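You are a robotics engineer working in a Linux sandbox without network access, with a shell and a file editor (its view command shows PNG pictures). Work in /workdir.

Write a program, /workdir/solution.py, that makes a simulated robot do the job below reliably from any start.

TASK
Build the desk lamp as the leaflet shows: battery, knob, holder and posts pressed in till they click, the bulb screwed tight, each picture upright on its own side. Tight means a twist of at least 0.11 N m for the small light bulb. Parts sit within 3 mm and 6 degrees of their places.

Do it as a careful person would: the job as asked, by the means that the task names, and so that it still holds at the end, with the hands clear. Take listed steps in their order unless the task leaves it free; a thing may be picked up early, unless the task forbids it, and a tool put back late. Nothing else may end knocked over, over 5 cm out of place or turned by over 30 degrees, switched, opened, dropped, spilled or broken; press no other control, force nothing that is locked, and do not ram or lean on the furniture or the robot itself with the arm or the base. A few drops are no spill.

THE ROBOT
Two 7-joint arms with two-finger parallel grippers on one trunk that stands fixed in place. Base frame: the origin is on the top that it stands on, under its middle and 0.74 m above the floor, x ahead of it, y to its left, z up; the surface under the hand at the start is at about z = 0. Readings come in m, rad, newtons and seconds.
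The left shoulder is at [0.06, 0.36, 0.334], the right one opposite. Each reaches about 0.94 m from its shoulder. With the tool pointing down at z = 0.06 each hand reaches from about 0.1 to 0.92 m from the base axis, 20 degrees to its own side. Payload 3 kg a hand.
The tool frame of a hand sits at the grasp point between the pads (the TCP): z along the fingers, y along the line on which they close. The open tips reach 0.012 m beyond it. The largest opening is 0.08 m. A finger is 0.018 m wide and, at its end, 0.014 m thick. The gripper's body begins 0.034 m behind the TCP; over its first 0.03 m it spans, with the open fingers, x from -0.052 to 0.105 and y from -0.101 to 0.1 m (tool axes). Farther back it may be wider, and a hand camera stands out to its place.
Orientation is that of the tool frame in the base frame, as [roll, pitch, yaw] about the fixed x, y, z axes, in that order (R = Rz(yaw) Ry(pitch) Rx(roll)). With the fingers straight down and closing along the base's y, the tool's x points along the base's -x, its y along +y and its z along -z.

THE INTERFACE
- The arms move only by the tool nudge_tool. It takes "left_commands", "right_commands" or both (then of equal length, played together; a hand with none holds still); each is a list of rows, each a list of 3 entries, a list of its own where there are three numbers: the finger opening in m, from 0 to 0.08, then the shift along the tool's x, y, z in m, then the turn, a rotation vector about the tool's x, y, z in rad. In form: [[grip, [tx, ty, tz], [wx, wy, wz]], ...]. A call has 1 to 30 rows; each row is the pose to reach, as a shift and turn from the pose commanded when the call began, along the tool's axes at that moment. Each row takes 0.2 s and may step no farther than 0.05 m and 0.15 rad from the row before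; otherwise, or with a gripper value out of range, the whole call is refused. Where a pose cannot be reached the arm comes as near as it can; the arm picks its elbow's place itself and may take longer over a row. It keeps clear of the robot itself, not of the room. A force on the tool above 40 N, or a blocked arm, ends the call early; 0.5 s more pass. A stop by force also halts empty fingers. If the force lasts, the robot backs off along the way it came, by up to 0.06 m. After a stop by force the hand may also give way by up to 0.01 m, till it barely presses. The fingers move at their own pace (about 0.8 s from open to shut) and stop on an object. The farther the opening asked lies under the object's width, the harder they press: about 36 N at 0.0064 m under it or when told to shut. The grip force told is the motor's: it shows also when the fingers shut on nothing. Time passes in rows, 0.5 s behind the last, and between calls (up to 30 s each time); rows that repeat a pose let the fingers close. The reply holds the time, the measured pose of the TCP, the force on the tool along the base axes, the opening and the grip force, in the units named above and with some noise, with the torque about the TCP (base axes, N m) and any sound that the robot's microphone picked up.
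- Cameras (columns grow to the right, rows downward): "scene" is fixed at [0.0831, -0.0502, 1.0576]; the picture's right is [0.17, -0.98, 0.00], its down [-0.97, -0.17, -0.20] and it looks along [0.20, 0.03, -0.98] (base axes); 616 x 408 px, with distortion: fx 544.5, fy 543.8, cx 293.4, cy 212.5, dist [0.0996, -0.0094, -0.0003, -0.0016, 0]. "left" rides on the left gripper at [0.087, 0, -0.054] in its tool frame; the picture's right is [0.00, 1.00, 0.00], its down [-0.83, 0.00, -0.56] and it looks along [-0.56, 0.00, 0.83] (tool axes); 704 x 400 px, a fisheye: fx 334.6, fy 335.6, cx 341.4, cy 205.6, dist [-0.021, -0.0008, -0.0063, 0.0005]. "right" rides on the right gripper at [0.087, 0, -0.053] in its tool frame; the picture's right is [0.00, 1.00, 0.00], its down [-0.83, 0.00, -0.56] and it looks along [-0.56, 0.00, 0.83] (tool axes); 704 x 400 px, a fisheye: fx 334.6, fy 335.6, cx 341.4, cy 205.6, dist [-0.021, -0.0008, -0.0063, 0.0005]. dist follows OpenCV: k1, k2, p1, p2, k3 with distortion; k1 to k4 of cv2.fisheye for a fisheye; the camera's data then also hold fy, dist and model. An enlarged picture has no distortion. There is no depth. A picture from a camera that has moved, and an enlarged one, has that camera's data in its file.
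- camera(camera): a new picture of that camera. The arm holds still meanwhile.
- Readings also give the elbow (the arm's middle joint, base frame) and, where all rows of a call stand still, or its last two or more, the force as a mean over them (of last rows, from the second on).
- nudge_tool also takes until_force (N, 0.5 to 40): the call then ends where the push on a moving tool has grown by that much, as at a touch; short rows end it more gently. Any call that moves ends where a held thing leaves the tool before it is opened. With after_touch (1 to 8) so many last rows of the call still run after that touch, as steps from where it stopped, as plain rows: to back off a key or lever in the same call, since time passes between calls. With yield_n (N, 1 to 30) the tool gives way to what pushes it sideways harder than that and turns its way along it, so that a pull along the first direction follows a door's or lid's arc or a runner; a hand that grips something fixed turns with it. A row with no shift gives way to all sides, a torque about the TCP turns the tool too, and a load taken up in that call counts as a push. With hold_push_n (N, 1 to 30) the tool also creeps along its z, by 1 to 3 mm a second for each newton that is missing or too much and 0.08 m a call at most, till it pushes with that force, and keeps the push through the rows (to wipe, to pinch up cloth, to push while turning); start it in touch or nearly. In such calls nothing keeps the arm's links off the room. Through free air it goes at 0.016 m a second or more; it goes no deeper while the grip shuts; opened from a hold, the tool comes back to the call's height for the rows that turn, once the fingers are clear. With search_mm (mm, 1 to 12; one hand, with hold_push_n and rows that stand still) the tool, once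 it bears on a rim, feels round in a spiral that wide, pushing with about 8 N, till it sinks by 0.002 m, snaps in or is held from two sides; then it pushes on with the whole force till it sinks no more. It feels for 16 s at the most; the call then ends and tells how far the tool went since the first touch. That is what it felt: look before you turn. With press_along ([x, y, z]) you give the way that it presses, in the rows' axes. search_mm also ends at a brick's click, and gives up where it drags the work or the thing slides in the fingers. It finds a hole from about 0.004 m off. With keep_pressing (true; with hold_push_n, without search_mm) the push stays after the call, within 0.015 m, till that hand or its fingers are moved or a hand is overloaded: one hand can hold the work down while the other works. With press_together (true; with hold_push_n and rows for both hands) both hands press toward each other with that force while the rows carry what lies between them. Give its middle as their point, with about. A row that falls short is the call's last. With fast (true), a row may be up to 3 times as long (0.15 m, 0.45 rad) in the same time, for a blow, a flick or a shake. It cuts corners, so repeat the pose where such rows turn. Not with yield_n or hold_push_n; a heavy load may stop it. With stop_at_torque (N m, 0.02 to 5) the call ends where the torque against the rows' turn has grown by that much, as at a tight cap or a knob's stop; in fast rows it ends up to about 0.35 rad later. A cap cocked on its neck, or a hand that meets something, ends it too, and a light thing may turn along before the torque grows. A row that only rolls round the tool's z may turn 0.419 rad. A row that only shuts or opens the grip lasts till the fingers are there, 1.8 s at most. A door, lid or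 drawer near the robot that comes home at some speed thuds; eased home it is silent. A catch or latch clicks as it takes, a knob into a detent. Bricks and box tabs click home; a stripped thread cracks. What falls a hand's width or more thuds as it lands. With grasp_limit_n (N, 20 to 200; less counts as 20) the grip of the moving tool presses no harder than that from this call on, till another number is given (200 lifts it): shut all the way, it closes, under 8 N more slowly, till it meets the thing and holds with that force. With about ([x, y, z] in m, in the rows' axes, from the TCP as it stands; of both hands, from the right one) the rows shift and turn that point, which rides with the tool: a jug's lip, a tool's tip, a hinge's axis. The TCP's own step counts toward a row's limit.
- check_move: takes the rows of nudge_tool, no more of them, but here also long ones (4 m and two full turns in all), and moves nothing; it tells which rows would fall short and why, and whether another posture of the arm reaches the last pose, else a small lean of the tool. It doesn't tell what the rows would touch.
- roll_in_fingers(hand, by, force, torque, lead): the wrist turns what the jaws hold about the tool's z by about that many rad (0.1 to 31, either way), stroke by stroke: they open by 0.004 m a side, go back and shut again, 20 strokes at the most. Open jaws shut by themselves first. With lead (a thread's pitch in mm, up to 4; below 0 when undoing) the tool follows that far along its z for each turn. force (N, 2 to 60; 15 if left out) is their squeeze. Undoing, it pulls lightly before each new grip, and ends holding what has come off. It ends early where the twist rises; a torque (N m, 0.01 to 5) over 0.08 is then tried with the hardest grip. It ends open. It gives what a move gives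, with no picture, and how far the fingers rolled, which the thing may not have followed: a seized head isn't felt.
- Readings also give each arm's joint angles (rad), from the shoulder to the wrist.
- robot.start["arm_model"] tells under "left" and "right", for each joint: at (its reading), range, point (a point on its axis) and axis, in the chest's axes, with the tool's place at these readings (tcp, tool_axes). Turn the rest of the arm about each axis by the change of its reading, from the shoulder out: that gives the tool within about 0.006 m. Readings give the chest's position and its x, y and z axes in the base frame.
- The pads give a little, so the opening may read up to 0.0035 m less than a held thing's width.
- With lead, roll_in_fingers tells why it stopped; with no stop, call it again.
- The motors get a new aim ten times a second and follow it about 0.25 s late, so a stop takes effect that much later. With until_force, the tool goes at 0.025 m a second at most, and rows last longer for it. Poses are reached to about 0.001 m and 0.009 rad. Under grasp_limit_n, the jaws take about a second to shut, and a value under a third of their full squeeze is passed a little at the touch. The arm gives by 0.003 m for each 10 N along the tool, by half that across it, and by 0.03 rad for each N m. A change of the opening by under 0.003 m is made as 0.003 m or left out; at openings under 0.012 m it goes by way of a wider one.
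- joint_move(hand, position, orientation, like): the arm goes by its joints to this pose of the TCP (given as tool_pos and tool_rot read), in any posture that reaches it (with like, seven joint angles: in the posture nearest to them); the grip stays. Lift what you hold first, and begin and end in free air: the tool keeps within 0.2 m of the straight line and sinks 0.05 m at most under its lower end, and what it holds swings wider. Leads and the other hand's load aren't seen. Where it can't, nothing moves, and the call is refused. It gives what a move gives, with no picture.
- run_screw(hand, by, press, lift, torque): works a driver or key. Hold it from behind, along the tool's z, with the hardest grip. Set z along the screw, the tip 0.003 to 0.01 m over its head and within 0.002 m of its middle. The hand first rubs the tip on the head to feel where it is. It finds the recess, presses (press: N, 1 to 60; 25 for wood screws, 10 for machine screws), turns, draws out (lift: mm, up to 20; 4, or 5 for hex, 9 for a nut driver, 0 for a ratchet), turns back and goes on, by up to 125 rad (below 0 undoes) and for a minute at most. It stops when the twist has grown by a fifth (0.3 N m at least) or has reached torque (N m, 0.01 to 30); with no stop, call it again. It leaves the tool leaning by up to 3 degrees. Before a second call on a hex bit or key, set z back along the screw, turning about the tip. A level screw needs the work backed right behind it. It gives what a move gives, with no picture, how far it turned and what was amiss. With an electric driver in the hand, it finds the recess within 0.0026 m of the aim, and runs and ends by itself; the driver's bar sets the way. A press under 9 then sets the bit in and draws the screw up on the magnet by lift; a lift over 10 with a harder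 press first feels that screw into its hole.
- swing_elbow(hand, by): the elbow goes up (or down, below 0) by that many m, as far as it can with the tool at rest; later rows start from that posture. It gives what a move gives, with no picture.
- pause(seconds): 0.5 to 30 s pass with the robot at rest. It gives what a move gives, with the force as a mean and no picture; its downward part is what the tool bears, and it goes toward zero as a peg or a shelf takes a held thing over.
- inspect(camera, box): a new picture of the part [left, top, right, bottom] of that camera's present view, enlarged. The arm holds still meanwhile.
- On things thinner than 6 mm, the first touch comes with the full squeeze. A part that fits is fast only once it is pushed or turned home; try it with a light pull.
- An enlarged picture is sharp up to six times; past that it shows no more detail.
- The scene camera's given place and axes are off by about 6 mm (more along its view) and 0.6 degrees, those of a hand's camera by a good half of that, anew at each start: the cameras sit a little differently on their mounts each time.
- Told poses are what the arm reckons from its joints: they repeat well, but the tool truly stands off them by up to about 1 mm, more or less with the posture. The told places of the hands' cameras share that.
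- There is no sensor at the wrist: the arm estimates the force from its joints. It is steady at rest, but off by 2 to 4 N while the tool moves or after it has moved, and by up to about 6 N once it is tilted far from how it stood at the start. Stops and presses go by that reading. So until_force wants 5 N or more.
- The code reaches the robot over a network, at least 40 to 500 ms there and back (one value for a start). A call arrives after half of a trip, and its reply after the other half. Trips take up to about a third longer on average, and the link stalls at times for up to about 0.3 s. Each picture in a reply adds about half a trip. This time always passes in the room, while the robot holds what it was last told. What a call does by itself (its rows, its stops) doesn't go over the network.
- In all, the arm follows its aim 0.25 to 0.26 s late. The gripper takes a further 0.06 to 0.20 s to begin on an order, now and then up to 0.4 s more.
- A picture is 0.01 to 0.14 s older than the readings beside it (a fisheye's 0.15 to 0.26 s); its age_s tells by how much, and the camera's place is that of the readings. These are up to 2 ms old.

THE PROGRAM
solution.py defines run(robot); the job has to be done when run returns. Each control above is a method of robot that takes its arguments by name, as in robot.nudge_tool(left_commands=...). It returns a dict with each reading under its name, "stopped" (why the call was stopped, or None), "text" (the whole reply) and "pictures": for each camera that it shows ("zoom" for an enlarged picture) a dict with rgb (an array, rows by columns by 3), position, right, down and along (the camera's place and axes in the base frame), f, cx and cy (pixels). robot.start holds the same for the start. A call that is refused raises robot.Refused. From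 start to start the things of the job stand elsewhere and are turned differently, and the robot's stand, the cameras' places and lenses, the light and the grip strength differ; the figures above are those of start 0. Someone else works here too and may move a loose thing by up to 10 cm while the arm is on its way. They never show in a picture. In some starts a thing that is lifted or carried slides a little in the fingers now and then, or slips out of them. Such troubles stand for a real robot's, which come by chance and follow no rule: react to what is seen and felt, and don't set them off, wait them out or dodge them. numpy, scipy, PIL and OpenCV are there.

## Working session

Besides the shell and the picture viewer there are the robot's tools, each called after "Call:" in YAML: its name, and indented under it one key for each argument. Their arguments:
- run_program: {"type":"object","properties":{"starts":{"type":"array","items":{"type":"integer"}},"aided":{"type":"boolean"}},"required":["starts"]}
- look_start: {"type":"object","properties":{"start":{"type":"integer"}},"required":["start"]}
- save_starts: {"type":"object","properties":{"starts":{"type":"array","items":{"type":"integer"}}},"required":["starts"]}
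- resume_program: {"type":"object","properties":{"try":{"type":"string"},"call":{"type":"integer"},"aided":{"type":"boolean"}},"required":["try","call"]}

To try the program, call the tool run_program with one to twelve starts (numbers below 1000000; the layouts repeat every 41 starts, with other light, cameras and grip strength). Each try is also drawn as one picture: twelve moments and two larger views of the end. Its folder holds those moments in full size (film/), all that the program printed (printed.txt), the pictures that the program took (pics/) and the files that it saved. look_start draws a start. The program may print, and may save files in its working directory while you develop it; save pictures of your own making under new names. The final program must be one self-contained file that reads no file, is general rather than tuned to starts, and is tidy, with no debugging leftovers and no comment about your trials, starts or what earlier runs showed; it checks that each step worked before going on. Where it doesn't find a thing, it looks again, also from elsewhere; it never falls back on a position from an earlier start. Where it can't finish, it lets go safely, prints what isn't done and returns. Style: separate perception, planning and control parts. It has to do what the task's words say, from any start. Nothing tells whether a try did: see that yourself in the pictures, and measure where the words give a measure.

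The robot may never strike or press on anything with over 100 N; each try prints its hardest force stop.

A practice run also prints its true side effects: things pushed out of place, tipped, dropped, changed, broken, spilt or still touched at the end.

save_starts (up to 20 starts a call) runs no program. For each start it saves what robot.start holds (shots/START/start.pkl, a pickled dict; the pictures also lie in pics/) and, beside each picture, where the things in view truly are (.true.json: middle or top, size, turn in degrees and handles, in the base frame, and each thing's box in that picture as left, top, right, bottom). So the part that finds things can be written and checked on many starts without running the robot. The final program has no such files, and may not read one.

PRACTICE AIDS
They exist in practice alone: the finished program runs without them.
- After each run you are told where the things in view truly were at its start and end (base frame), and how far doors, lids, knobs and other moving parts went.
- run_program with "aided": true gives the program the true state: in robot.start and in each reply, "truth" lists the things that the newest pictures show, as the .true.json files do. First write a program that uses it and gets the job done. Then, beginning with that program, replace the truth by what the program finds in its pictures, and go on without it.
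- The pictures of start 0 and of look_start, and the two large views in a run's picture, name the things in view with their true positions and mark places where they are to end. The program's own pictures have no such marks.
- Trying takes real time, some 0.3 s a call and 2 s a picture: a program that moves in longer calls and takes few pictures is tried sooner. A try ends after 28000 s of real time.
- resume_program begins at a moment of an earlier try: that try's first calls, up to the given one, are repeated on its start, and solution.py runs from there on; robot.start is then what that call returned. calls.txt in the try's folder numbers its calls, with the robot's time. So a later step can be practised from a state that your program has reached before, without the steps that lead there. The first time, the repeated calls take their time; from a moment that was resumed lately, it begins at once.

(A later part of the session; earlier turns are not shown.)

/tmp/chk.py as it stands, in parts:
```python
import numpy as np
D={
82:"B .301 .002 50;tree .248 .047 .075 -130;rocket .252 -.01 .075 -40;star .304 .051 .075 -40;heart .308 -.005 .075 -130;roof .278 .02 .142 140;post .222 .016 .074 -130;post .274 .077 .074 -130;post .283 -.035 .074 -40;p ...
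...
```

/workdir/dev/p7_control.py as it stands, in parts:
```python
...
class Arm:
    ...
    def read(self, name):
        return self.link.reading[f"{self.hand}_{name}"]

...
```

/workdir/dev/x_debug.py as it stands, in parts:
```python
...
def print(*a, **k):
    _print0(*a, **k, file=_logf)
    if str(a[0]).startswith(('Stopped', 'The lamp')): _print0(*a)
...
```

```bash
cd /workdir/dev; python3 - <<'EOF'
src=open('/tmp/chk.py').read()
new='''D={
124:"B .263 .074 97;tree .194 .065 0 -83;rocket .238 .031 0 -173;star .228 .109 0 -173;heart .273 .075 0 97;roof .234 .07 0 -173;post .198 .026 0 -173;post .189 .105 0 -173;post .278 .035 0 7;post .268 .115 0 -173;bulb .233 .07 0 0;battery .323 .056 0 97;knob .316 .116 0 0",
126:"B .366 .012 -95;tree .436 .005 0 -95;rocket .4 .048 0 -5;star .393 -.03 0 175;heart .356 .013 0 85;roof .396 .009 0 -95;post .44 .045 0 175;post .433 -.034 0 85;post .36 .052 0 175;post .353 -.027 0 175;bulb .396 .009 0 0;battery .31 .042 0 -95;knob .305 -.019 0 0",
128:"B .288 .073 -97;tree .358 .065 0 -97;rocket .322 .109 0 -7;star .313 .03 0 173;heart .279 .074 0 -97;roof .318 .069 0 -7;post .362 .105 0 -7;post .353 .025 0 -97;post .283 .114 0 173;post .273 .035 0 -96;bulb .318 .07 0 0;battery .233 .105 0 -97;knob .226 .044 0 0",
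134:"B .294 .014 67;tree .23 .042 0 -114;rocket .251 -.01 0 157;star .282 .063 0 157;heart .303 .01 0 -113;roof .267 .026 0 -23;post .214 .005 0 -113;post .246 .079 0 -113;post .288 -.026 0 157;post .319 .047 0 -113;bulb .267 .026 0 0;battery .338 -.032 0 66;knob .362 .024 0 0",
136:"B .404 0 86;tree .335 .005 0 -93;rocket .372 -.038 0 176;star .377 .042 0 176;heart .415 0 0 -94;roof .374 .003 0 177;post .332 -.035 0 -4;post .337 .045 0 87;post .412 -.04 0 176;post .417 .04 0 -4;battery .46 -.028 0 86;knob .465 .032 0 0",
139:"B .385 .008 63;tree .323 .04 0 -117;rocket .34 -.014 0 153;star .376 .058 0 -27;heart .394 .004 0 -117;roof .358 .021 0 -117;post .304 .004 0 -27;post .34 .075 0 63;post .376 -.032 0 -27;post .412 .039 0 -27;bulb .358 .021 0 0;battery .425 -.04 0 63;knob .453 .014 0 0",
143:"B .344 .007 -80;tree .413 .02 0 -80;rocket .367 .052 0 -170;star .381 -.027 0 -170;heart .334 .005 0 -80;roof .375 .013 0 10;post .406 .059 0 10;post .42 -.02 0 100;post .327 .045 0 10;post .342 -.034 0 10;bulb .374 .012 0 0;battery .283 .021 0 -80;knob .294 -.039 0 0",
146:"B .26 .095 81;tree .191 .107 0 81;rocket .224 .061 0 171;star .238 .14 0 -9;heart .27 .094 0 -99;roof .231 .101 0 -99;post .185 .067 0 171;post .198 .146 0 -99;post .264 .054 0 -9;post .277 .133 0 81;bulb .231 .1 0 0;battery .314 .061 0 80;knob .323 .122 0 0",
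148:"B .384 .012 73;tree .317 .034 0 -107;rocket .344 -.017 0 -17;star .367 .059 0 -17;heart .394 .009 0 -107;roof .357 .021 0 163;post .306 -.005 0 -107;post .329 .071 0 -107;post .382 -.029 0 -17;post .406 .048 0 163;bulb .356 .021 0 0;battery .432 -.029 0 73;knob .45 .029 0 0",
154:"B .372 .012 -65;tree .436 .04 0 -66;rocket .383 .06 0 -156;star .415 -.013 0 -155;heart .363 .007 0 -66;roof .4 .024 0 115;post .419 .077 0 -65;post .452 .004 0 115;post .346 .044 0 -65;post .379 -.029 0 -65;battery .309 .01 0 -66;knob .334 -.045 0 0",
158:"B .393 .074 -103;tree .46 .058 0 -103;rocket .431 .107 0 -13;star .413 .029 0 -13;heart .384 .076 0 -103;roof .422 .068 0 167;post .47 .097 0 -13;post .452 .02 0 -103;post .392 .116 0 167;post .374 .038 0 -103;bulb .423 .068 0 0;battery .342 .112 0 -103;knob .328 .053 0 0",
161:"B .379 -.011 105;tree .312 -.029 0 105;rocket .361 -.057 0 -165;star .339 .02 0 -165;heart .389 -.008 0 -75;roof .35 -.019 0 -165;post .322 -.068 0 -164;post .301 .01 0 -75;post .4 -.046 0 15;post .378 .031 0 -75;bulb .35 -.018 0 0;battery .442 -.019 0 106;knob .426 .04 0 0"}
'''
exec('import numpy as np\n'+new+src[src.index("W={"):])
EOF
python3 - <<'EOF'
import glob,re
from PIL import Image, ImageDraw
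rows=[]
for s in (136,154):
    fs=sorted(glob.glob(f'/workdir/runs/046_start{s}/pics/*_zoom.png'),key=lambda f:int(re.findall(r'(\d+)_zoom',f)[0]))
    rows.append(fs[-18:])
W,H=214,170
im=Image.new('RGB',(6*W,6*H))
for r,fs in enumerate(rows):
    for k,f in enumerate(fs):
        t=Image.open(f).convert('RGB'); t.thumbnail((W,H)); x,y=(k%6)*W,(3*r+k//6)*H
        im.paste(t,(x,y)); ImageDraw.Draw(im).text((x+2,y+2),f.split('start')[1].replace('/pics/',' ')[:8],fill='yellow')
im.save('/workdir/tmp/a.png')
EOF
```

```text
124 worst mm 1.1 deg 0
126 worst mm 1.4 deg 0
128 worst mm 1.0 deg 1
134 worst mm 1.2 deg 1
136 worst mm 1.2 deg 1
139 worst mm 0.9 deg 0
143 worst mm 1.7 deg 0
146 worst mm 1.6 deg 1
148 worst mm 1.7 deg 0
154 worst mm 1.8 deg 1
158 worst mm 1.2 deg 0
161 worst mm 1.4 deg 1
```

View /workdir/tmp/a.png

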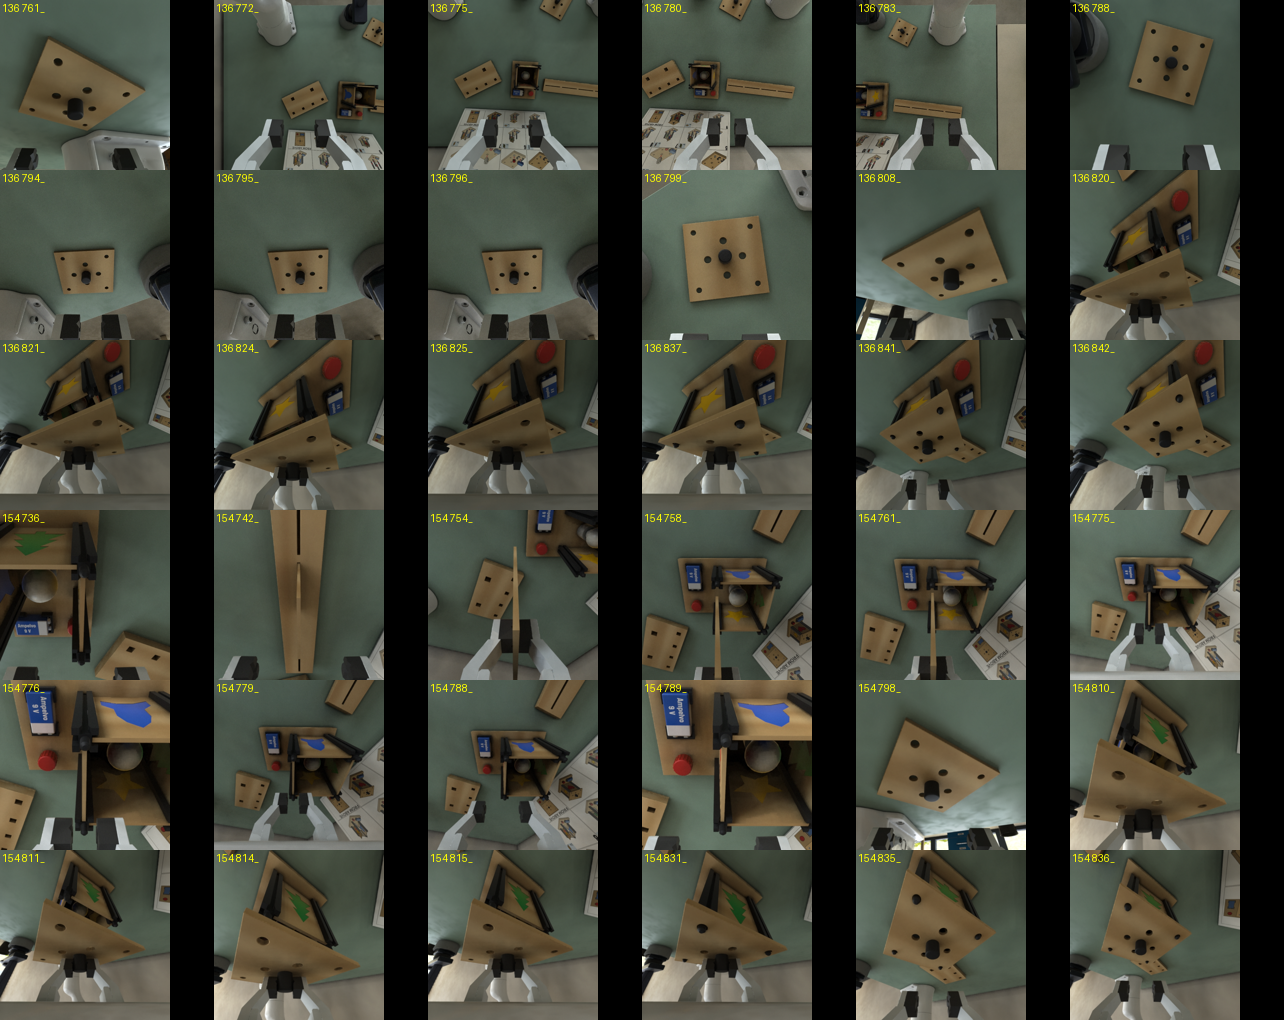

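View /workdir/runs/046_start134/film.png

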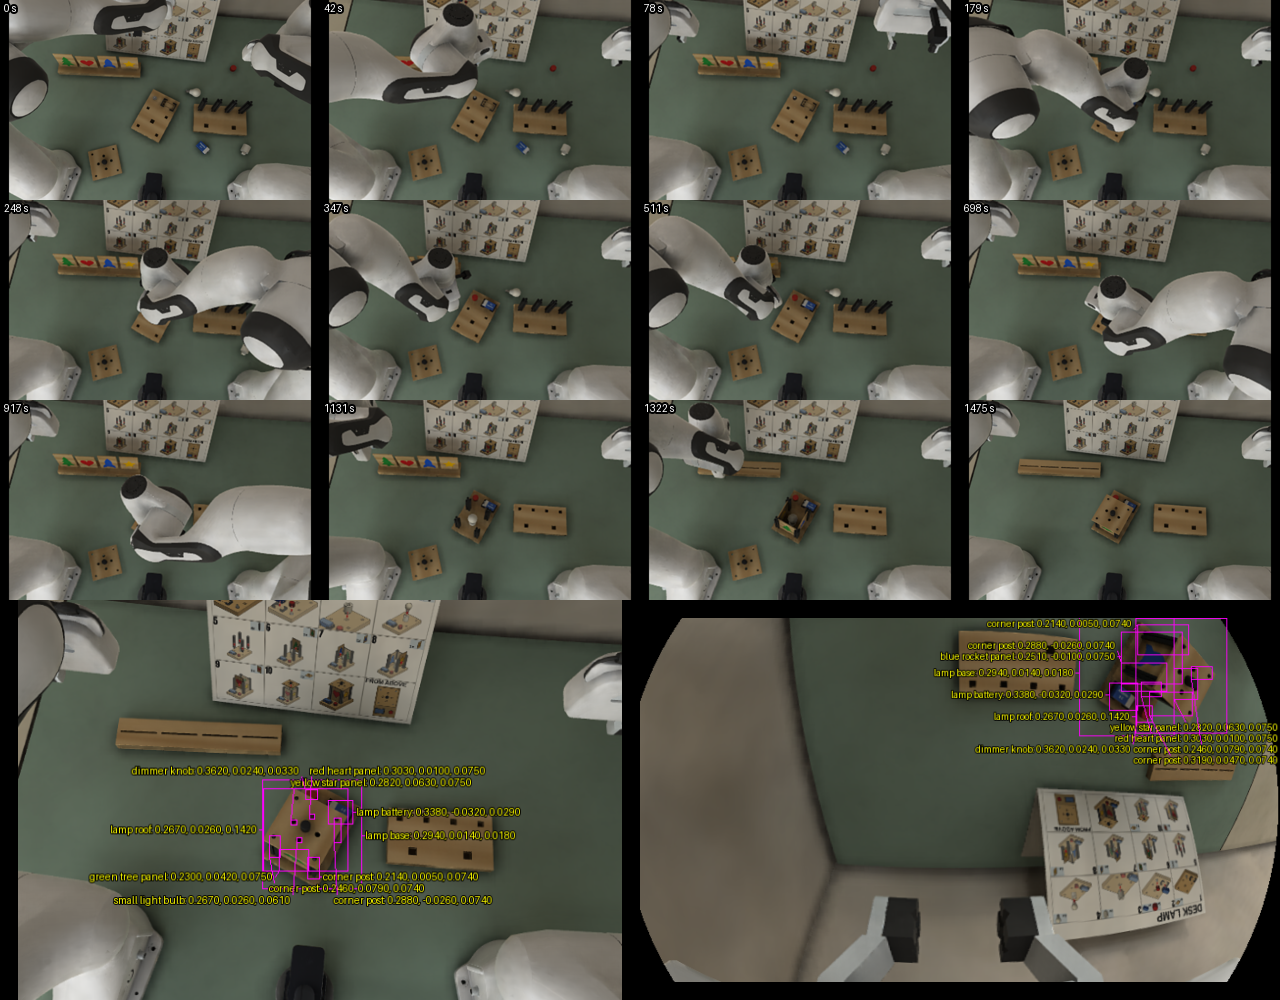

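```bash
cd /workdir/runs/046_start134; awk '$2>150 && $2<560' calls.txt | awk '{printf "%s:%s:%s ", $1,$2,substr($4,1,5)}' | fold -w 200; echo; ls pics | grep png | sort -n | tr '\n' ' ' | cut -c1-900; cat pics/$(ls pics | grep zoom.json | sed -n 20p) | head -c 600
```

```text
67:150.3:joint 68:154.1:nudge 69:155.1:nudge 70:156.2:pause 71:156.3:inspe 72:158.0:nudge 73:159.1:pause 74:162.1:nudge 75:163.3:nudge 76:164.4:pause 77:165.8:nudge 78:167.5:nudge 79:170.1:joint 80:17
2.5:joint 81:178.7:nudge 82:179.8:pause 83:179.9:inspe 84:180.2:inspe 85:182.2:nudge 86:183.3:pause 87:183.4:inspe 88:183.6:inspe 89:185.2:nudge 90:189.0:nudge 91:190.1:pause 92:190.9:nudge 93:192.5:n
udge 94:193.6:pause 95:194.5:nudge 96:195.7:nudge 97:199.1:nudge 98:200.2:pause 99:201.0:nudge 100:202.0:nudge 101:203.1:pause 102:203.2:inspe 103:203.5:inspe 104:209.4:nudge 105:211.1:joint 106:212.7
:joint 107:215.0:joint 108:216.5:joint 109:222.7:nudge 110:223.7:nudge 111:224.8:pause 112:224.9:inspe 113:226.7:nudge 114:227.8:pause 115:230.8:nudge 116:232.1:nudge 117:233.2:pause 118:235.3:nudge 1
19:240.3:nudge 120:242.3:joint 121:247.7:nudge 122:248.8:pause 123:248.9:inspe 124:249.2:inspe 125:250.9:nudge 126:252.0:pause 127:252.1:inspe 128:252.4:inspe 129:253.7:nudge 130:254.8:pause 131:255.6
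:nudge 132:257.2:nudge 133:258.4:pause 134:261.3:nudge 135:262.4:pause 136:263.2:nudge 137:265.8:nudge 138:266.9:pause 139:267.7:nudge 140:268.7:nudge 141:269.9:nudge 142:271.0:pause 143:271.1:inspe 1
44:271.4:inspe 145:274.0:nudge 146:275.5:joint 147:277.1:joint 148:279.3:joint 149:281.1:joint 150:283.1:joint 151:288.9:nudge 152:292.5:nudge 153:294.6:joint 154:300.8:nudge 155:302.5:nudge 156:303.6
:pause 157:305.2:nudge 158:306.3:pause 159:309.3:nudge 160:312.6:nudge 161:313.8:joint 162:319.9:nudge 163:320.7:nudge 164:321.9:pause 165:323.5:nudge 166:324.6:pause 167:327.6:nudge 168:329.3:nudge 1
69:330.4:pause 170:331.4:nudge 171:332.8:nudge 172:335.5:nudge 173:338.2:joint 174:340.9:joint 175:347.1:nudge 176:348.2:pause 177:348.3:inspe 178:351.6:nudge 179:352.6:nudge 180:353.8:nudge 181:354.8
:nudge 182:356.5:nudge 183:359.6:joint 184:362.8:joint 185:364.6:joint 186:365.7:pause 187:365.8:inspe 188:368.1:joint 189:369.3:pause 190:369.4:inspe 191:372.3:joint 192:374.4:joint 193:375.5:pause 1
94:375.7:inspe 195:377.5:joint 196:378.6:pause 197:378.7:inspe 198:410.4:joint 199:413.4:nudge 200:414.6:pause 201:414.7:inspe 202:415.9:nudge 203:418.8:joint 204:421.6:joint 205:424.6:nudge 206:425.8
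:pause 207:425.9:inspe 208:427.3:nudge 209:430.2:joint 210:433.1:joint 211:435.6:joint 212:437.3:joint 213:441.0:nudge 214:442.1:pause 215:442.2:inspe 216:443.4:nudge 217:447.7:joint 218:450.8:nudge 2
19:451.9:pause 220:452.0:inspe 221:460.6:nudge 222:463.5:joint 223:466.4:joint 224:469.8:joint 225:476.0:nudge 226:476.8:nudge 227:477.9:pause 228:478.0:inspe 229:478.4:inspe 230:479.1:inspe 231:482.1
:nudge 232:485.1:joint 233:486.9:joint 234:487.7:nudge 235:488.8:pause 236:488.9:inspe 237:490.9:nudge 238:492.0:pause 239:495.0:nudge 240:496.9:nudge 241:498.0:pause 242:499.6:nudge 243:502.9:joint 2
44:504.4:joint 245:510.7:nudge 246:511.8:pause 247:511.9:inspe 248:515.4:nudge 249:516.4:nudge 250:517.6:nudge 251:518.6:nudge 252:519.7:pause 253:519.8:inspe 254:520.1:inspe 255:520.5:inspe 256:523.3
:nudge 257:525.5:joint 258:530.3:nudge 259:531.1:nudge 260:532.2:pause 261:532.3:inspe 262:534.2:nudge 263:535.3:pause 264:538.3:nudge 265:539.3:nudge 266:540.4:pause 267:541.8:nudge 268:544.1:nudge 2
69:546.1:joint 270:547.5:nudge 271:548.6:pause 272:549.9:nudge 273:551.8:joint 274:553.7:joint 275:555.2:nudge 276:556.4:nudge 277:557.5:pause 278:557.6:inspe 279:558.3:inspe 
000_left.png 000_right.png 000_scene.png 007_zoom.png 011_zoom.png 018_zoom.png 022_zoom.png 027_zoom.png 031_zoom.png 035_zoom.png 038_zoom.png 045_zoom.png 048_zoom.png 052_zoom.png 056_zoom.png 060_zoom.png 063_zoom.png 070_zoom.png 073_zoom.png 078_zoom.png 088_zoom.png 103_zoom.png 104_zoom.png 107_zoom.png 108_zoom.png 124_zoom.png 125_zoom.png 136_zoom.png 149_zoom.png 150_zoom.png 153_zoom.png 154_zoom.png 170_zoom.png 171_zoom.png 209_zoom.png 220_zoom.png 223_zoom.png 227_zoom.png 230_zoom.png 235_zoom.png 241_zoom.png 250_zoom.png 255_zoom.png 264_zoom.png 265_zoom.png 266_zoom.png 273_zoom.png 285_zoom.png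 291_zoom.png 292_zoom.png 293_zoom.png 299_zoom.png 317_zoom.png 318_zoom.png 335_zoom.png 336_zoom.png 339_zoom.png 340_zoom.png 356_zoom.png 357_zoom.png 367_zoom.png 382_zoom.png 383_zoom.png 397_zoom.png 398_zoom.png 401_zoom.png 402_zoom.png 423_zoom.png 511_zoom.png 5
{"position": [0.3752, 0.0511, 0.1306], "right": [0.9264, -0.3766, 0.0008], "down": [-0.3114, -0.7651, 0.5636], "along": [-0.2117, -0.5224, -0.826], "f": 824.1, "cx": 354.8, "cy": 63.2, "age_s": 0.243}
```

```bash
cd /workdir; cat > solution.py <<'EOF'
def run(robot):
    print(robot.start["text"])
    robot.camera(camera="scene")
    robot.camera(camera="left")
EOF
```

```text
(no output)
```

Call:
resume_program:
  try: "046_start134"
  call: 179

```text
start 134: the program ran to its end; ended at 353 s after 2 calls; force stops 1, the hardest at 40 N; side effects: none; picture: runs/047_start134/film.png
truly, at the start (base frame, m): lamp base middle [0.298, 0.016, 0.018], turned 68.0 degrees; green tree panel middle [0.469, 0.387, 0.059], turned -86.0 degrees; blue rocket panel middle [0.479, 0.223, 0.059], turned -86.0 degrees; yellow star panel middle [0.484, 0.141, 0.059], turned -86.0 degrees; red heart panel middle [0.471, 0.305, 0.059], turned -86.0 degrees; lamp roof middle [0.101, 0.187, 0.012], turned -160.0 degrees; corner post middle [0.34, -0.153, 0.072], turned -88.0 degrees; corner post middle [0.342, -0.205, 0.072], turned -88.0 degrees; corner post middle [0.343, -0.257, 0.072], turned -88.0 degrees; corner post middle [0.344, -0.309, 0.072], turned -88.0 degrees; bulb holder middle [0.199, -0.327, 0.014], turned 154.0 degrees; small light bulb middle [0.41, -0.123, 0.014], turned 114.0 degrees; lamp battery middle [0.19, -0.172, 0.009], turned -130.0 degrees; dimmer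 knob middle [0.533, -0.281, 0.009], turned -145.0 degrees; lamp leaflet middle [0.654, 0.041, 0.133], turned -92.0 degrees; lamp parts stand middle [0.307, -0.232, 0.009], turned -88.0 degrees
truly, at the end (base frame, m): lamp base middle [0.296, 0.016, 0.018], turned 67.0 degrees; green tree panel middle [0.469, 0.387, 0.059], turned -86.0 degrees; blue rocket panel middle [0.479, 0.223, 0.059], turned -86.0 degrees; yellow star panel middle [0.484, 0.141, 0.059], turned -86.0 degrees; red heart panel middle [0.471, 0.305, 0.059], turned -86.0 degrees; lamp roof middle [0.101, 0.187, 0.012], turned -160.0 degrees; corner post middle [0.34, -0.153, 0.072], turned -88.0 degrees; corner post middle [0.342, -0.205, 0.072], turned -88.0 degrees; corner post middle [0.343, -0.257, 0.072], turned -88.0 degrees; corner post middle [0.344, -0.309, 0.072], turned -88.0 degrees; bulb holder middle [0.372, 0.149, 0.014], turned 132.0 degrees; small light bulb middle [0.41, -0.123, 0.014], turned 114.0 degrees; lamp battery middle [0.34, -0.029, 0.029], turned 67.0 degrees; dimmer knob middle [0.363, 0.027, 0.033], turned -82.0 degrees; panel stand middle [0.475, 0.264, 0.01], turned -86.0 degrees; lamp leaflet middle [0.654, 0.041, 0.133], turned -92.0 degrees
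clock: 352.6
left_tool_pos: [0.369, 0.1507, 0.0161]
left_tool_rot: [-3.055, -0.007, -1.017]
left_force: [-0.3, 0.6, 2.0]
left_mean force: [-0.16, 0.6, 1.82]
left_torque: [-0.14, -0.25, 0.01]
left_grip_width: 0.0501
left_grasp_force: 0.0
left_joint angles: [0.754, 0.363, -0.218, 2.745, -0.475, -0.005, -3.131]
left_elbow: [0.2089, 0.244, 0.6009]
right_tool_pos: [0.33, -0.3417, 0.4696]
right_tool_rot: [3.138, 0.0, -3.14]
right_force: [0.0, 0.1, 0.6]
right_mean force: [0.1, 0.22, 0.57]
right_torque: [0.03, 0.02, 0.0]
right_grip_width: 0.0329
right_grasp_force: 0.1
right_joint angles: [0.066, -0.918, 0.0, 2.482, 0.002, 1.578, 0.065]
right_elbow: [-0.14, -0.3728, 0.5921]
left joints allow a turn about the tool's z of: [1.047, -6.283]
chest position: [0.0001, 0.0001, 0.3341]
chest axes: [[1.0, 0.0, 0.0], [0.0, 1.0, 0.0], [0.0, 0.0, 1.0]]
stops so far: 1, the hardest at 40 N
```

```bash
cd /workdir/dev; cp final_044.py ../solution.py; ls ../runs | tail -2; grep -n -A26 "def locate" p8_scout.py | cut -c1-170; grep -n -A30 "def travel" p7_control.py | cut -c1-170
```

```text
046_start161
047_start134
190:    def locate(self, hand, name):
191-        """Measures, from where the hand is, a thing that should be near its known pose."""
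192-        world, arm = self.world, self.crew.arms[hand]
193-        name = "rack" if world.carriers[name] == "rack" else name
194-        if name in ("base", "rack"):
195-            world.move(name, flat_pose(*world.things[name].pose[:2, 3], yaw_of(world.things[name].pose)))
196-        with_it = POST_NAMES if name == "base" and set(POST_NAMES) <= set(world.riders(name)) else []
197-        thing = joined(*[world.things[each] for each in (name, *with_it)])
198-        blockers = world.others(name, *with_it) + ([arm.held] if arm.part else [])
199-        pose, match = settle(self.crew.look(hand, thing.corners), thing, NEARLY, 0.004, blockers)
200-        if match < 0.55 and thing.shape in STANCES and not world.carriers[name] and name != "rack":
201-            view = self.crew.look(hand, thing.middle + box(*[0.1 + thing.shape.radius] * 2, 0.02))
202-            find = spot(view, thing.shape, thing.middle, 0.06, blockers)
203-            if find.score > 0.5:
204-                closer = settle(self.crew.look(hand, find.thing.corners), find.thing, NEARLY, 0.003, blockers)
205-                pose, match = closer if closer[1] > match else (pose, match)
206-        if match < 0.3:
207-            raise Lost(name)
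208-        world.move(name, pose)
209-
210-    def gauge(self, hand):
211-        """Measures how the hand's load sits in its fingers; if it can't be made out, looks whether it has swung far round."""
212-        arm = self.crew.arms[hand]
213-        view = self.crew.look(hand, grown(arm.held, 0.004 + 0.2 * arm.load.shape.radius))
214-        pose, match = in_fingers(view, arm.held, arm.pose)
215-        if match < 0.45:
216-            swung = [Thing(arm.load.shape, arm.pose @ turn(y=0.4 * k) @ arm.load.pose) for k in (-3, -2, -1, 1, 2, 3)]
275:    def travel(self, hand, posture, alone=True):
276-        """Takes an arm to a posture along a free route; with `alone`, the other arm is parked first."""
277-        arm, other = self.arms[hand], self.arms[OTHER[hand]]
278-        if alone:
279-            self.park(other.hand)
280-        if np.abs(arm.joints - posture).max() < 0.04:
281-            return
282-        route = self.planner.route(hand, arm.joints, posture, arm.bulk, self.body(other.hand))
283-        if route is None:
284-            raise Setback(f"the {hand} arm finds no free way")
285-        if route.rise:
286-            arm.rise(route.rise, 0.03)
287-        arm.swing(route.stops)
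288-        if route.fall and arm.glide(shift(z=-route.fall) @ arm.aim, until_force=self.BUMP):
289-            arm.rise(0.04)
290-            raise Setback(f"the {hand} hand met something on its way down")
291-
292-    def return_to(self, hand, tool, posture):
293-        """Takes the tool to a pose in free air: straight if it is near, else by way of a posture near that pose."""
294-        distance, angle = gap(self.arms[hand].pose, tool)
295-        if distance > 0.06 or angle > 0.1:
296-            self.travel(hand, posture)
297-        self.arms[hand].steer(tool)
298-
299-    def park(self, hand):
300-        self.travel(hand, self.planner.homes[hand], alone=False)
301-
302-    def look(self, hand, points=None):
303-        view = self.eyes[hand].snap(points, self.arms[OTHER[hand]])
304-        for arm in self.arms.values():
305-            arm.check_load()
```

```bash
cd /workdir; cat > solution.py <<'EOF'
def run(robot):
    print("\n".join(l for l in robot.start["text"].split("\n") if l.startswith(("stop", "left_tool_pos", "right_tool_pos", "left_gr", "right_gr", "left_force", "heard"))), robot.start.get("stopped"))
EOF
```

```text
(no output)
```

Call:
resume_program:
  try: "046_start134"
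  call: 168

```text
start 134: the program ran to its end; ended at 329 s after 0 calls; force stops 1, the hardest at 40 N; side effects: lp holder is still touched; picture: runs/048_start134/film.png
truly, at the start (base frame, m): lamp base middle [0.298, 0.016, 0.018], turned 68.0 degrees; green tree panel middle [0.469, 0.387, 0.059], turned -86.0 degrees; blue rocket panel middle [0.479, 0.223, 0.059], turned -86.0 degrees; yellow star panel middle [0.484, 0.141, 0.059], turned -86.0 degrees; red heart panel middle [0.471, 0.305, 0.059], turned -86.0 degrees; lamp roof middle [0.101, 0.187, 0.012], turned -160.0 degrees; corner post middle [0.34, -0.153, 0.072], turned -88.0 degrees; corner post middle [0.342, -0.205, 0.072], turned -88.0 degrees; corner post middle [0.343, -0.257, 0.072], turned -88.0 degrees; corner post middle [0.344, -0.309, 0.072], turned -88.0 degrees; bulb holder middle [0.199, -0.327, 0.014], turned 154.0 degrees; small light bulb middle [0.41, -0.123, 0.014], turned 114.0 degrees; lamp battery middle [0.19, -0.172, 0.009], turned -130.0 degrees; dimmer knob middle [0.533, -0.281, 0.009], turned -145.0 degrees; lamp leaflet middle [0.654, 0.041, 0.133], turned -92.0 degrees; lamp parts stand middle [0.307, -0.232, 0.009], turned -88.0 degrees
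truly, at the end (base frame, m): lamp base middle [0.296, 0.016, 0.018], turned 67.0 degrees; green tree panel middle [0.469, 0.387, 0.059], turned -86.0 degrees; blue rocket panel middle [0.479, 0.223, 0.059], turned -86.0 degrees; yellow star panel middle [0.484, 0.141, 0.059], turned -86.0 degrees; red heart panel middle [0.471, 0.305, 0.059], turned -86.0 degrees; lamp roof middle [0.101, 0.187, 0.012], turned -160.0 degrees; corner post middle [0.34, -0.153, 0.072], turned -88.0 degrees; corner post middle [0.342, -0.205, 0.072], turned -88.0 degrees; corner post middle [0.343, -0.257, 0.072], turned -88.0 degrees; corner post middle [0.344, -0.309, 0.072], turned -88.0 degrees; small light bulb middle [0.41, -0.123, 0.014], turned 114.0 degrees; lamp battery middle [0.34, -0.029, 0.029], turned 67.0 degrees; dimmer knob middle [0.363, 0.027, 0.033], turned -82.0 degrees; lamp parts stand middle [0.307, -0.232, 0.009], turned -88.0 degrees
left_tool_pos: [0.1978, -0.3248, 0.0155]
left_force: [-0.7, -0.4, 1.4]
left_grip_width: 0.0393
left_grasp_force: 22.9
right_tool_pos: [0.33, -0.3417, 0.4696]
right_grip_width: 0.0329
right_grasp_force: 0.1
stops so far: 1, the hardest at 40 N None
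```

Call:
resume_program:
  try: "046_start134"
  call: 97

```text
start 134: the program ran to its end; ended at 199 s after 0 calls; force stops 0; side effects: lp base is still touched; lp battery is still touched; picture: runs/049_start134/film.png
truly, at the start (base frame, m): lamp base middle [0.298, 0.016, 0.018], turned 68.0 degrees; green tree panel middle [0.469, 0.387, 0.059], turned -86.0 degrees; blue rocket panel middle [0.479, 0.223, 0.059], turned -86.0 degrees; yellow star panel middle [0.484, 0.141, 0.059], turned -86.0 degrees; red heart panel middle [0.471, 0.305, 0.059], turned -86.0 degrees; lamp roof middle [0.101, 0.187, 0.012], turned -160.0 degrees; corner post middle [0.34, -0.153, 0.072], turned -88.0 degrees; corner post middle [0.342, -0.205, 0.072], turned -88.0 degrees; corner post middle [0.343, -0.257, 0.072], turned -88.0 degrees; corner post middle [0.344, -0.309, 0.072], turned -88.0 degrees; bulb holder middle [0.199, -0.327, 0.014], turned 154.0 degrees; small light bulb middle [0.41, -0.123, 0.014], turned 114.0 degrees; lamp battery middle [0.19, -0.172, 0.009], turned -130.0 degrees; dimmer knob middle [0.533, -0.281, 0.009], turned -145.0 degrees; lamp leaflet middle [0.654, 0.041, 0.133], turned -92.0 degrees; lamp parts stand middle [0.307, -0.232, 0.009], turned -88.0 degrees
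truly, at the end (base frame, m): lamp base middle [0.297, 0.017, 0.017], turned 68.0 degrees; green tree panel middle [0.469, 0.387, 0.059], turned -86.0 degrees; blue rocket panel middle [0.479, 0.223, 0.059], turned -86.0 degrees; yellow star panel middle [0.484, 0.141, 0.059], turned -86.0 degrees; red heart panel middle [0.471, 0.305, 0.059], turned -86.0 degrees; lamp roof middle [0.101, 0.187, 0.012], turned -160.0 degrees; corner post middle [0.34, -0.153, 0.072], turned -88.0 degrees; corner post middle [0.342, -0.205, 0.072], turned -88.0 degrees; corner post middle [0.343, -0.257, 0.072], turned -88.0 degrees; corner post middle [0.344, -0.309, 0.072], turned -88.0 degrees; bulb holder middle [0.199, -0.327, 0.014], turned 154.0 degrees; small light bulb middle [0.41, -0.123, 0.014], turned 114.0 degrees; lamp battery middle [0.34, -0.029, 0.029], turned 68.0 degrees; dimmer knob middle [0.533, -0.281, 0.009], turned -145.0 degrees; lamp parts stand middle [0.307, -0.232, 0.009], turned -88.0 degrees; lamp leaflet middle [0.654, 0.041, 0.133], turned -92.0 degrees
left_tool_pos: [0.3405, -0.0293, 0.0326]
left_force: [-1.4, 5.0, 30.3]
left_grip_width: 0.0259
left_grasp_force: 22.9
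right_tool_pos: [0.3299, -0.3419, 0.47]
right_grip_width: 0.08
right_grasp_force: 0.1
heard: snap None
```

```bash
cd /workdir/dev; cp final_044.py ../solution.py
```

```text
(no output)
```

```bash
cd /workdir; cat > solution.py <<'EOF'
def run(robot):
    print("\n".join(l for l in robot.start["text"].split("\n") if l.startswith(("stop", "left_tool_pos", "left_gr", "left_force", "heard"))), robot.start.get("stopped"))
EOF
```

```text
(no output)
```

Call:
resume_program:
  try: "046_start134"
  call: 100

```text
start 134: the program ran to its end; ended at 202 s after 0 calls; force stops 1, the hardest at 40 N; side effects: lp base is still touched; picture: runs/050_start134/film.png
truly, at the start (base frame, m): lamp base middle [0.298, 0.016, 0.018], turned 68.0 degrees; green tree panel middle [0.469, 0.387, 0.059], turned -86.0 degrees; blue rocket panel middle [0.479, 0.223, 0.059], turned -86.0 degrees; yellow star panel middle [0.484, 0.141, 0.059], turned -86.0 degrees; red heart panel middle [0.471, 0.305, 0.059], turned -86.0 degrees; lamp roof middle [0.101, 0.187, 0.012], turned -160.0 degrees; corner post middle [0.34, -0.153, 0.072], turned -88.0 degrees; corner post middle [0.342, -0.205, 0.072], turned -88.0 degrees; corner post middle [0.343, -0.257, 0.072], turned -88.0 degrees; corner post middle [0.344, -0.309, 0.072], turned -88.0 degrees; bulb holder middle [0.199, -0.327, 0.014], turned 154.0 degrees; small light bulb middle [0.41, -0.123, 0.014], turned 114.0 degrees; lamp battery middle [0.19, -0.172, 0.009], turned -130.0 degrees; dimmer knob middle [0.533, -0.281, 0.009], turned -145.0 degrees; lamp leaflet middle [0.654, 0.041, 0.133], turned -92.0 degrees; lamp parts stand middle [0.307, -0.232, 0.009], turned -88.0 degrees
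truly, at the end (base frame, m): lamp base middle [0.297, 0.017, 0.017], turned 67.0 degrees; green tree panel middle [0.469, 0.387, 0.059], turned -86.0 degrees; yellow star panel middle [0.484, 0.141, 0.059], turned -86.0 degrees; lamp roof middle [0.101, 0.187, 0.012], turned -160.0 degrees; corner post middle [0.34, -0.153, 0.072], turned -88.0 degrees; corner post middle [0.342, -0.205, 0.072], turned -88.0 degrees; corner post middle [0.343, -0.257, 0.072], turned -88.0 degrees; corner post middle [0.344, -0.309, 0.072], turned -88.0 degrees; bulb holder middle [0.199, -0.327, 0.014], turned 154.0 degrees; small light bulb middle [0.41, -0.123, 0.014], turned 114.0 degrees; lamp battery middle [0.34, -0.029, 0.029], turned 67.0 degrees; dimmer knob middle [0.533, -0.281, 0.009], turned -145.0 degrees; lamp parts stand middle [0.307, -0.232, 0.009], turned -88.0 degrees; lamp leaflet middle [0.654, 0.041, 0.133], turned -92.0 degrees; panel stand middle [0.475, 0.264, 0.01], turned -86.0 degrees
left_tool_pos: [0.3406, -0.0292, 0.0327]
left_force: [0.0, 0.5, 2.2]
left_grip_width: 0.029
left_grasp_force: 0.0
stops so far: 1, the hardest at 40 N
stopped in row 1 (left hand): the force on the tool passed its limit at 40 N (the readings are from after the stop); the commanded pose is now the measured one stopped in row 1 (left hand): the force on the tool passed its limit at 40 N (the readings are from after the stop); the commanded pose is now the measured one
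```

```bash
cd /workdir/dev; cp final_044.py ../solution.py; cmp ../solution.py ../runs/046_start161/solution.py && echo "solution.py is the tested build"
```

```text
solution.py is the tested build
```

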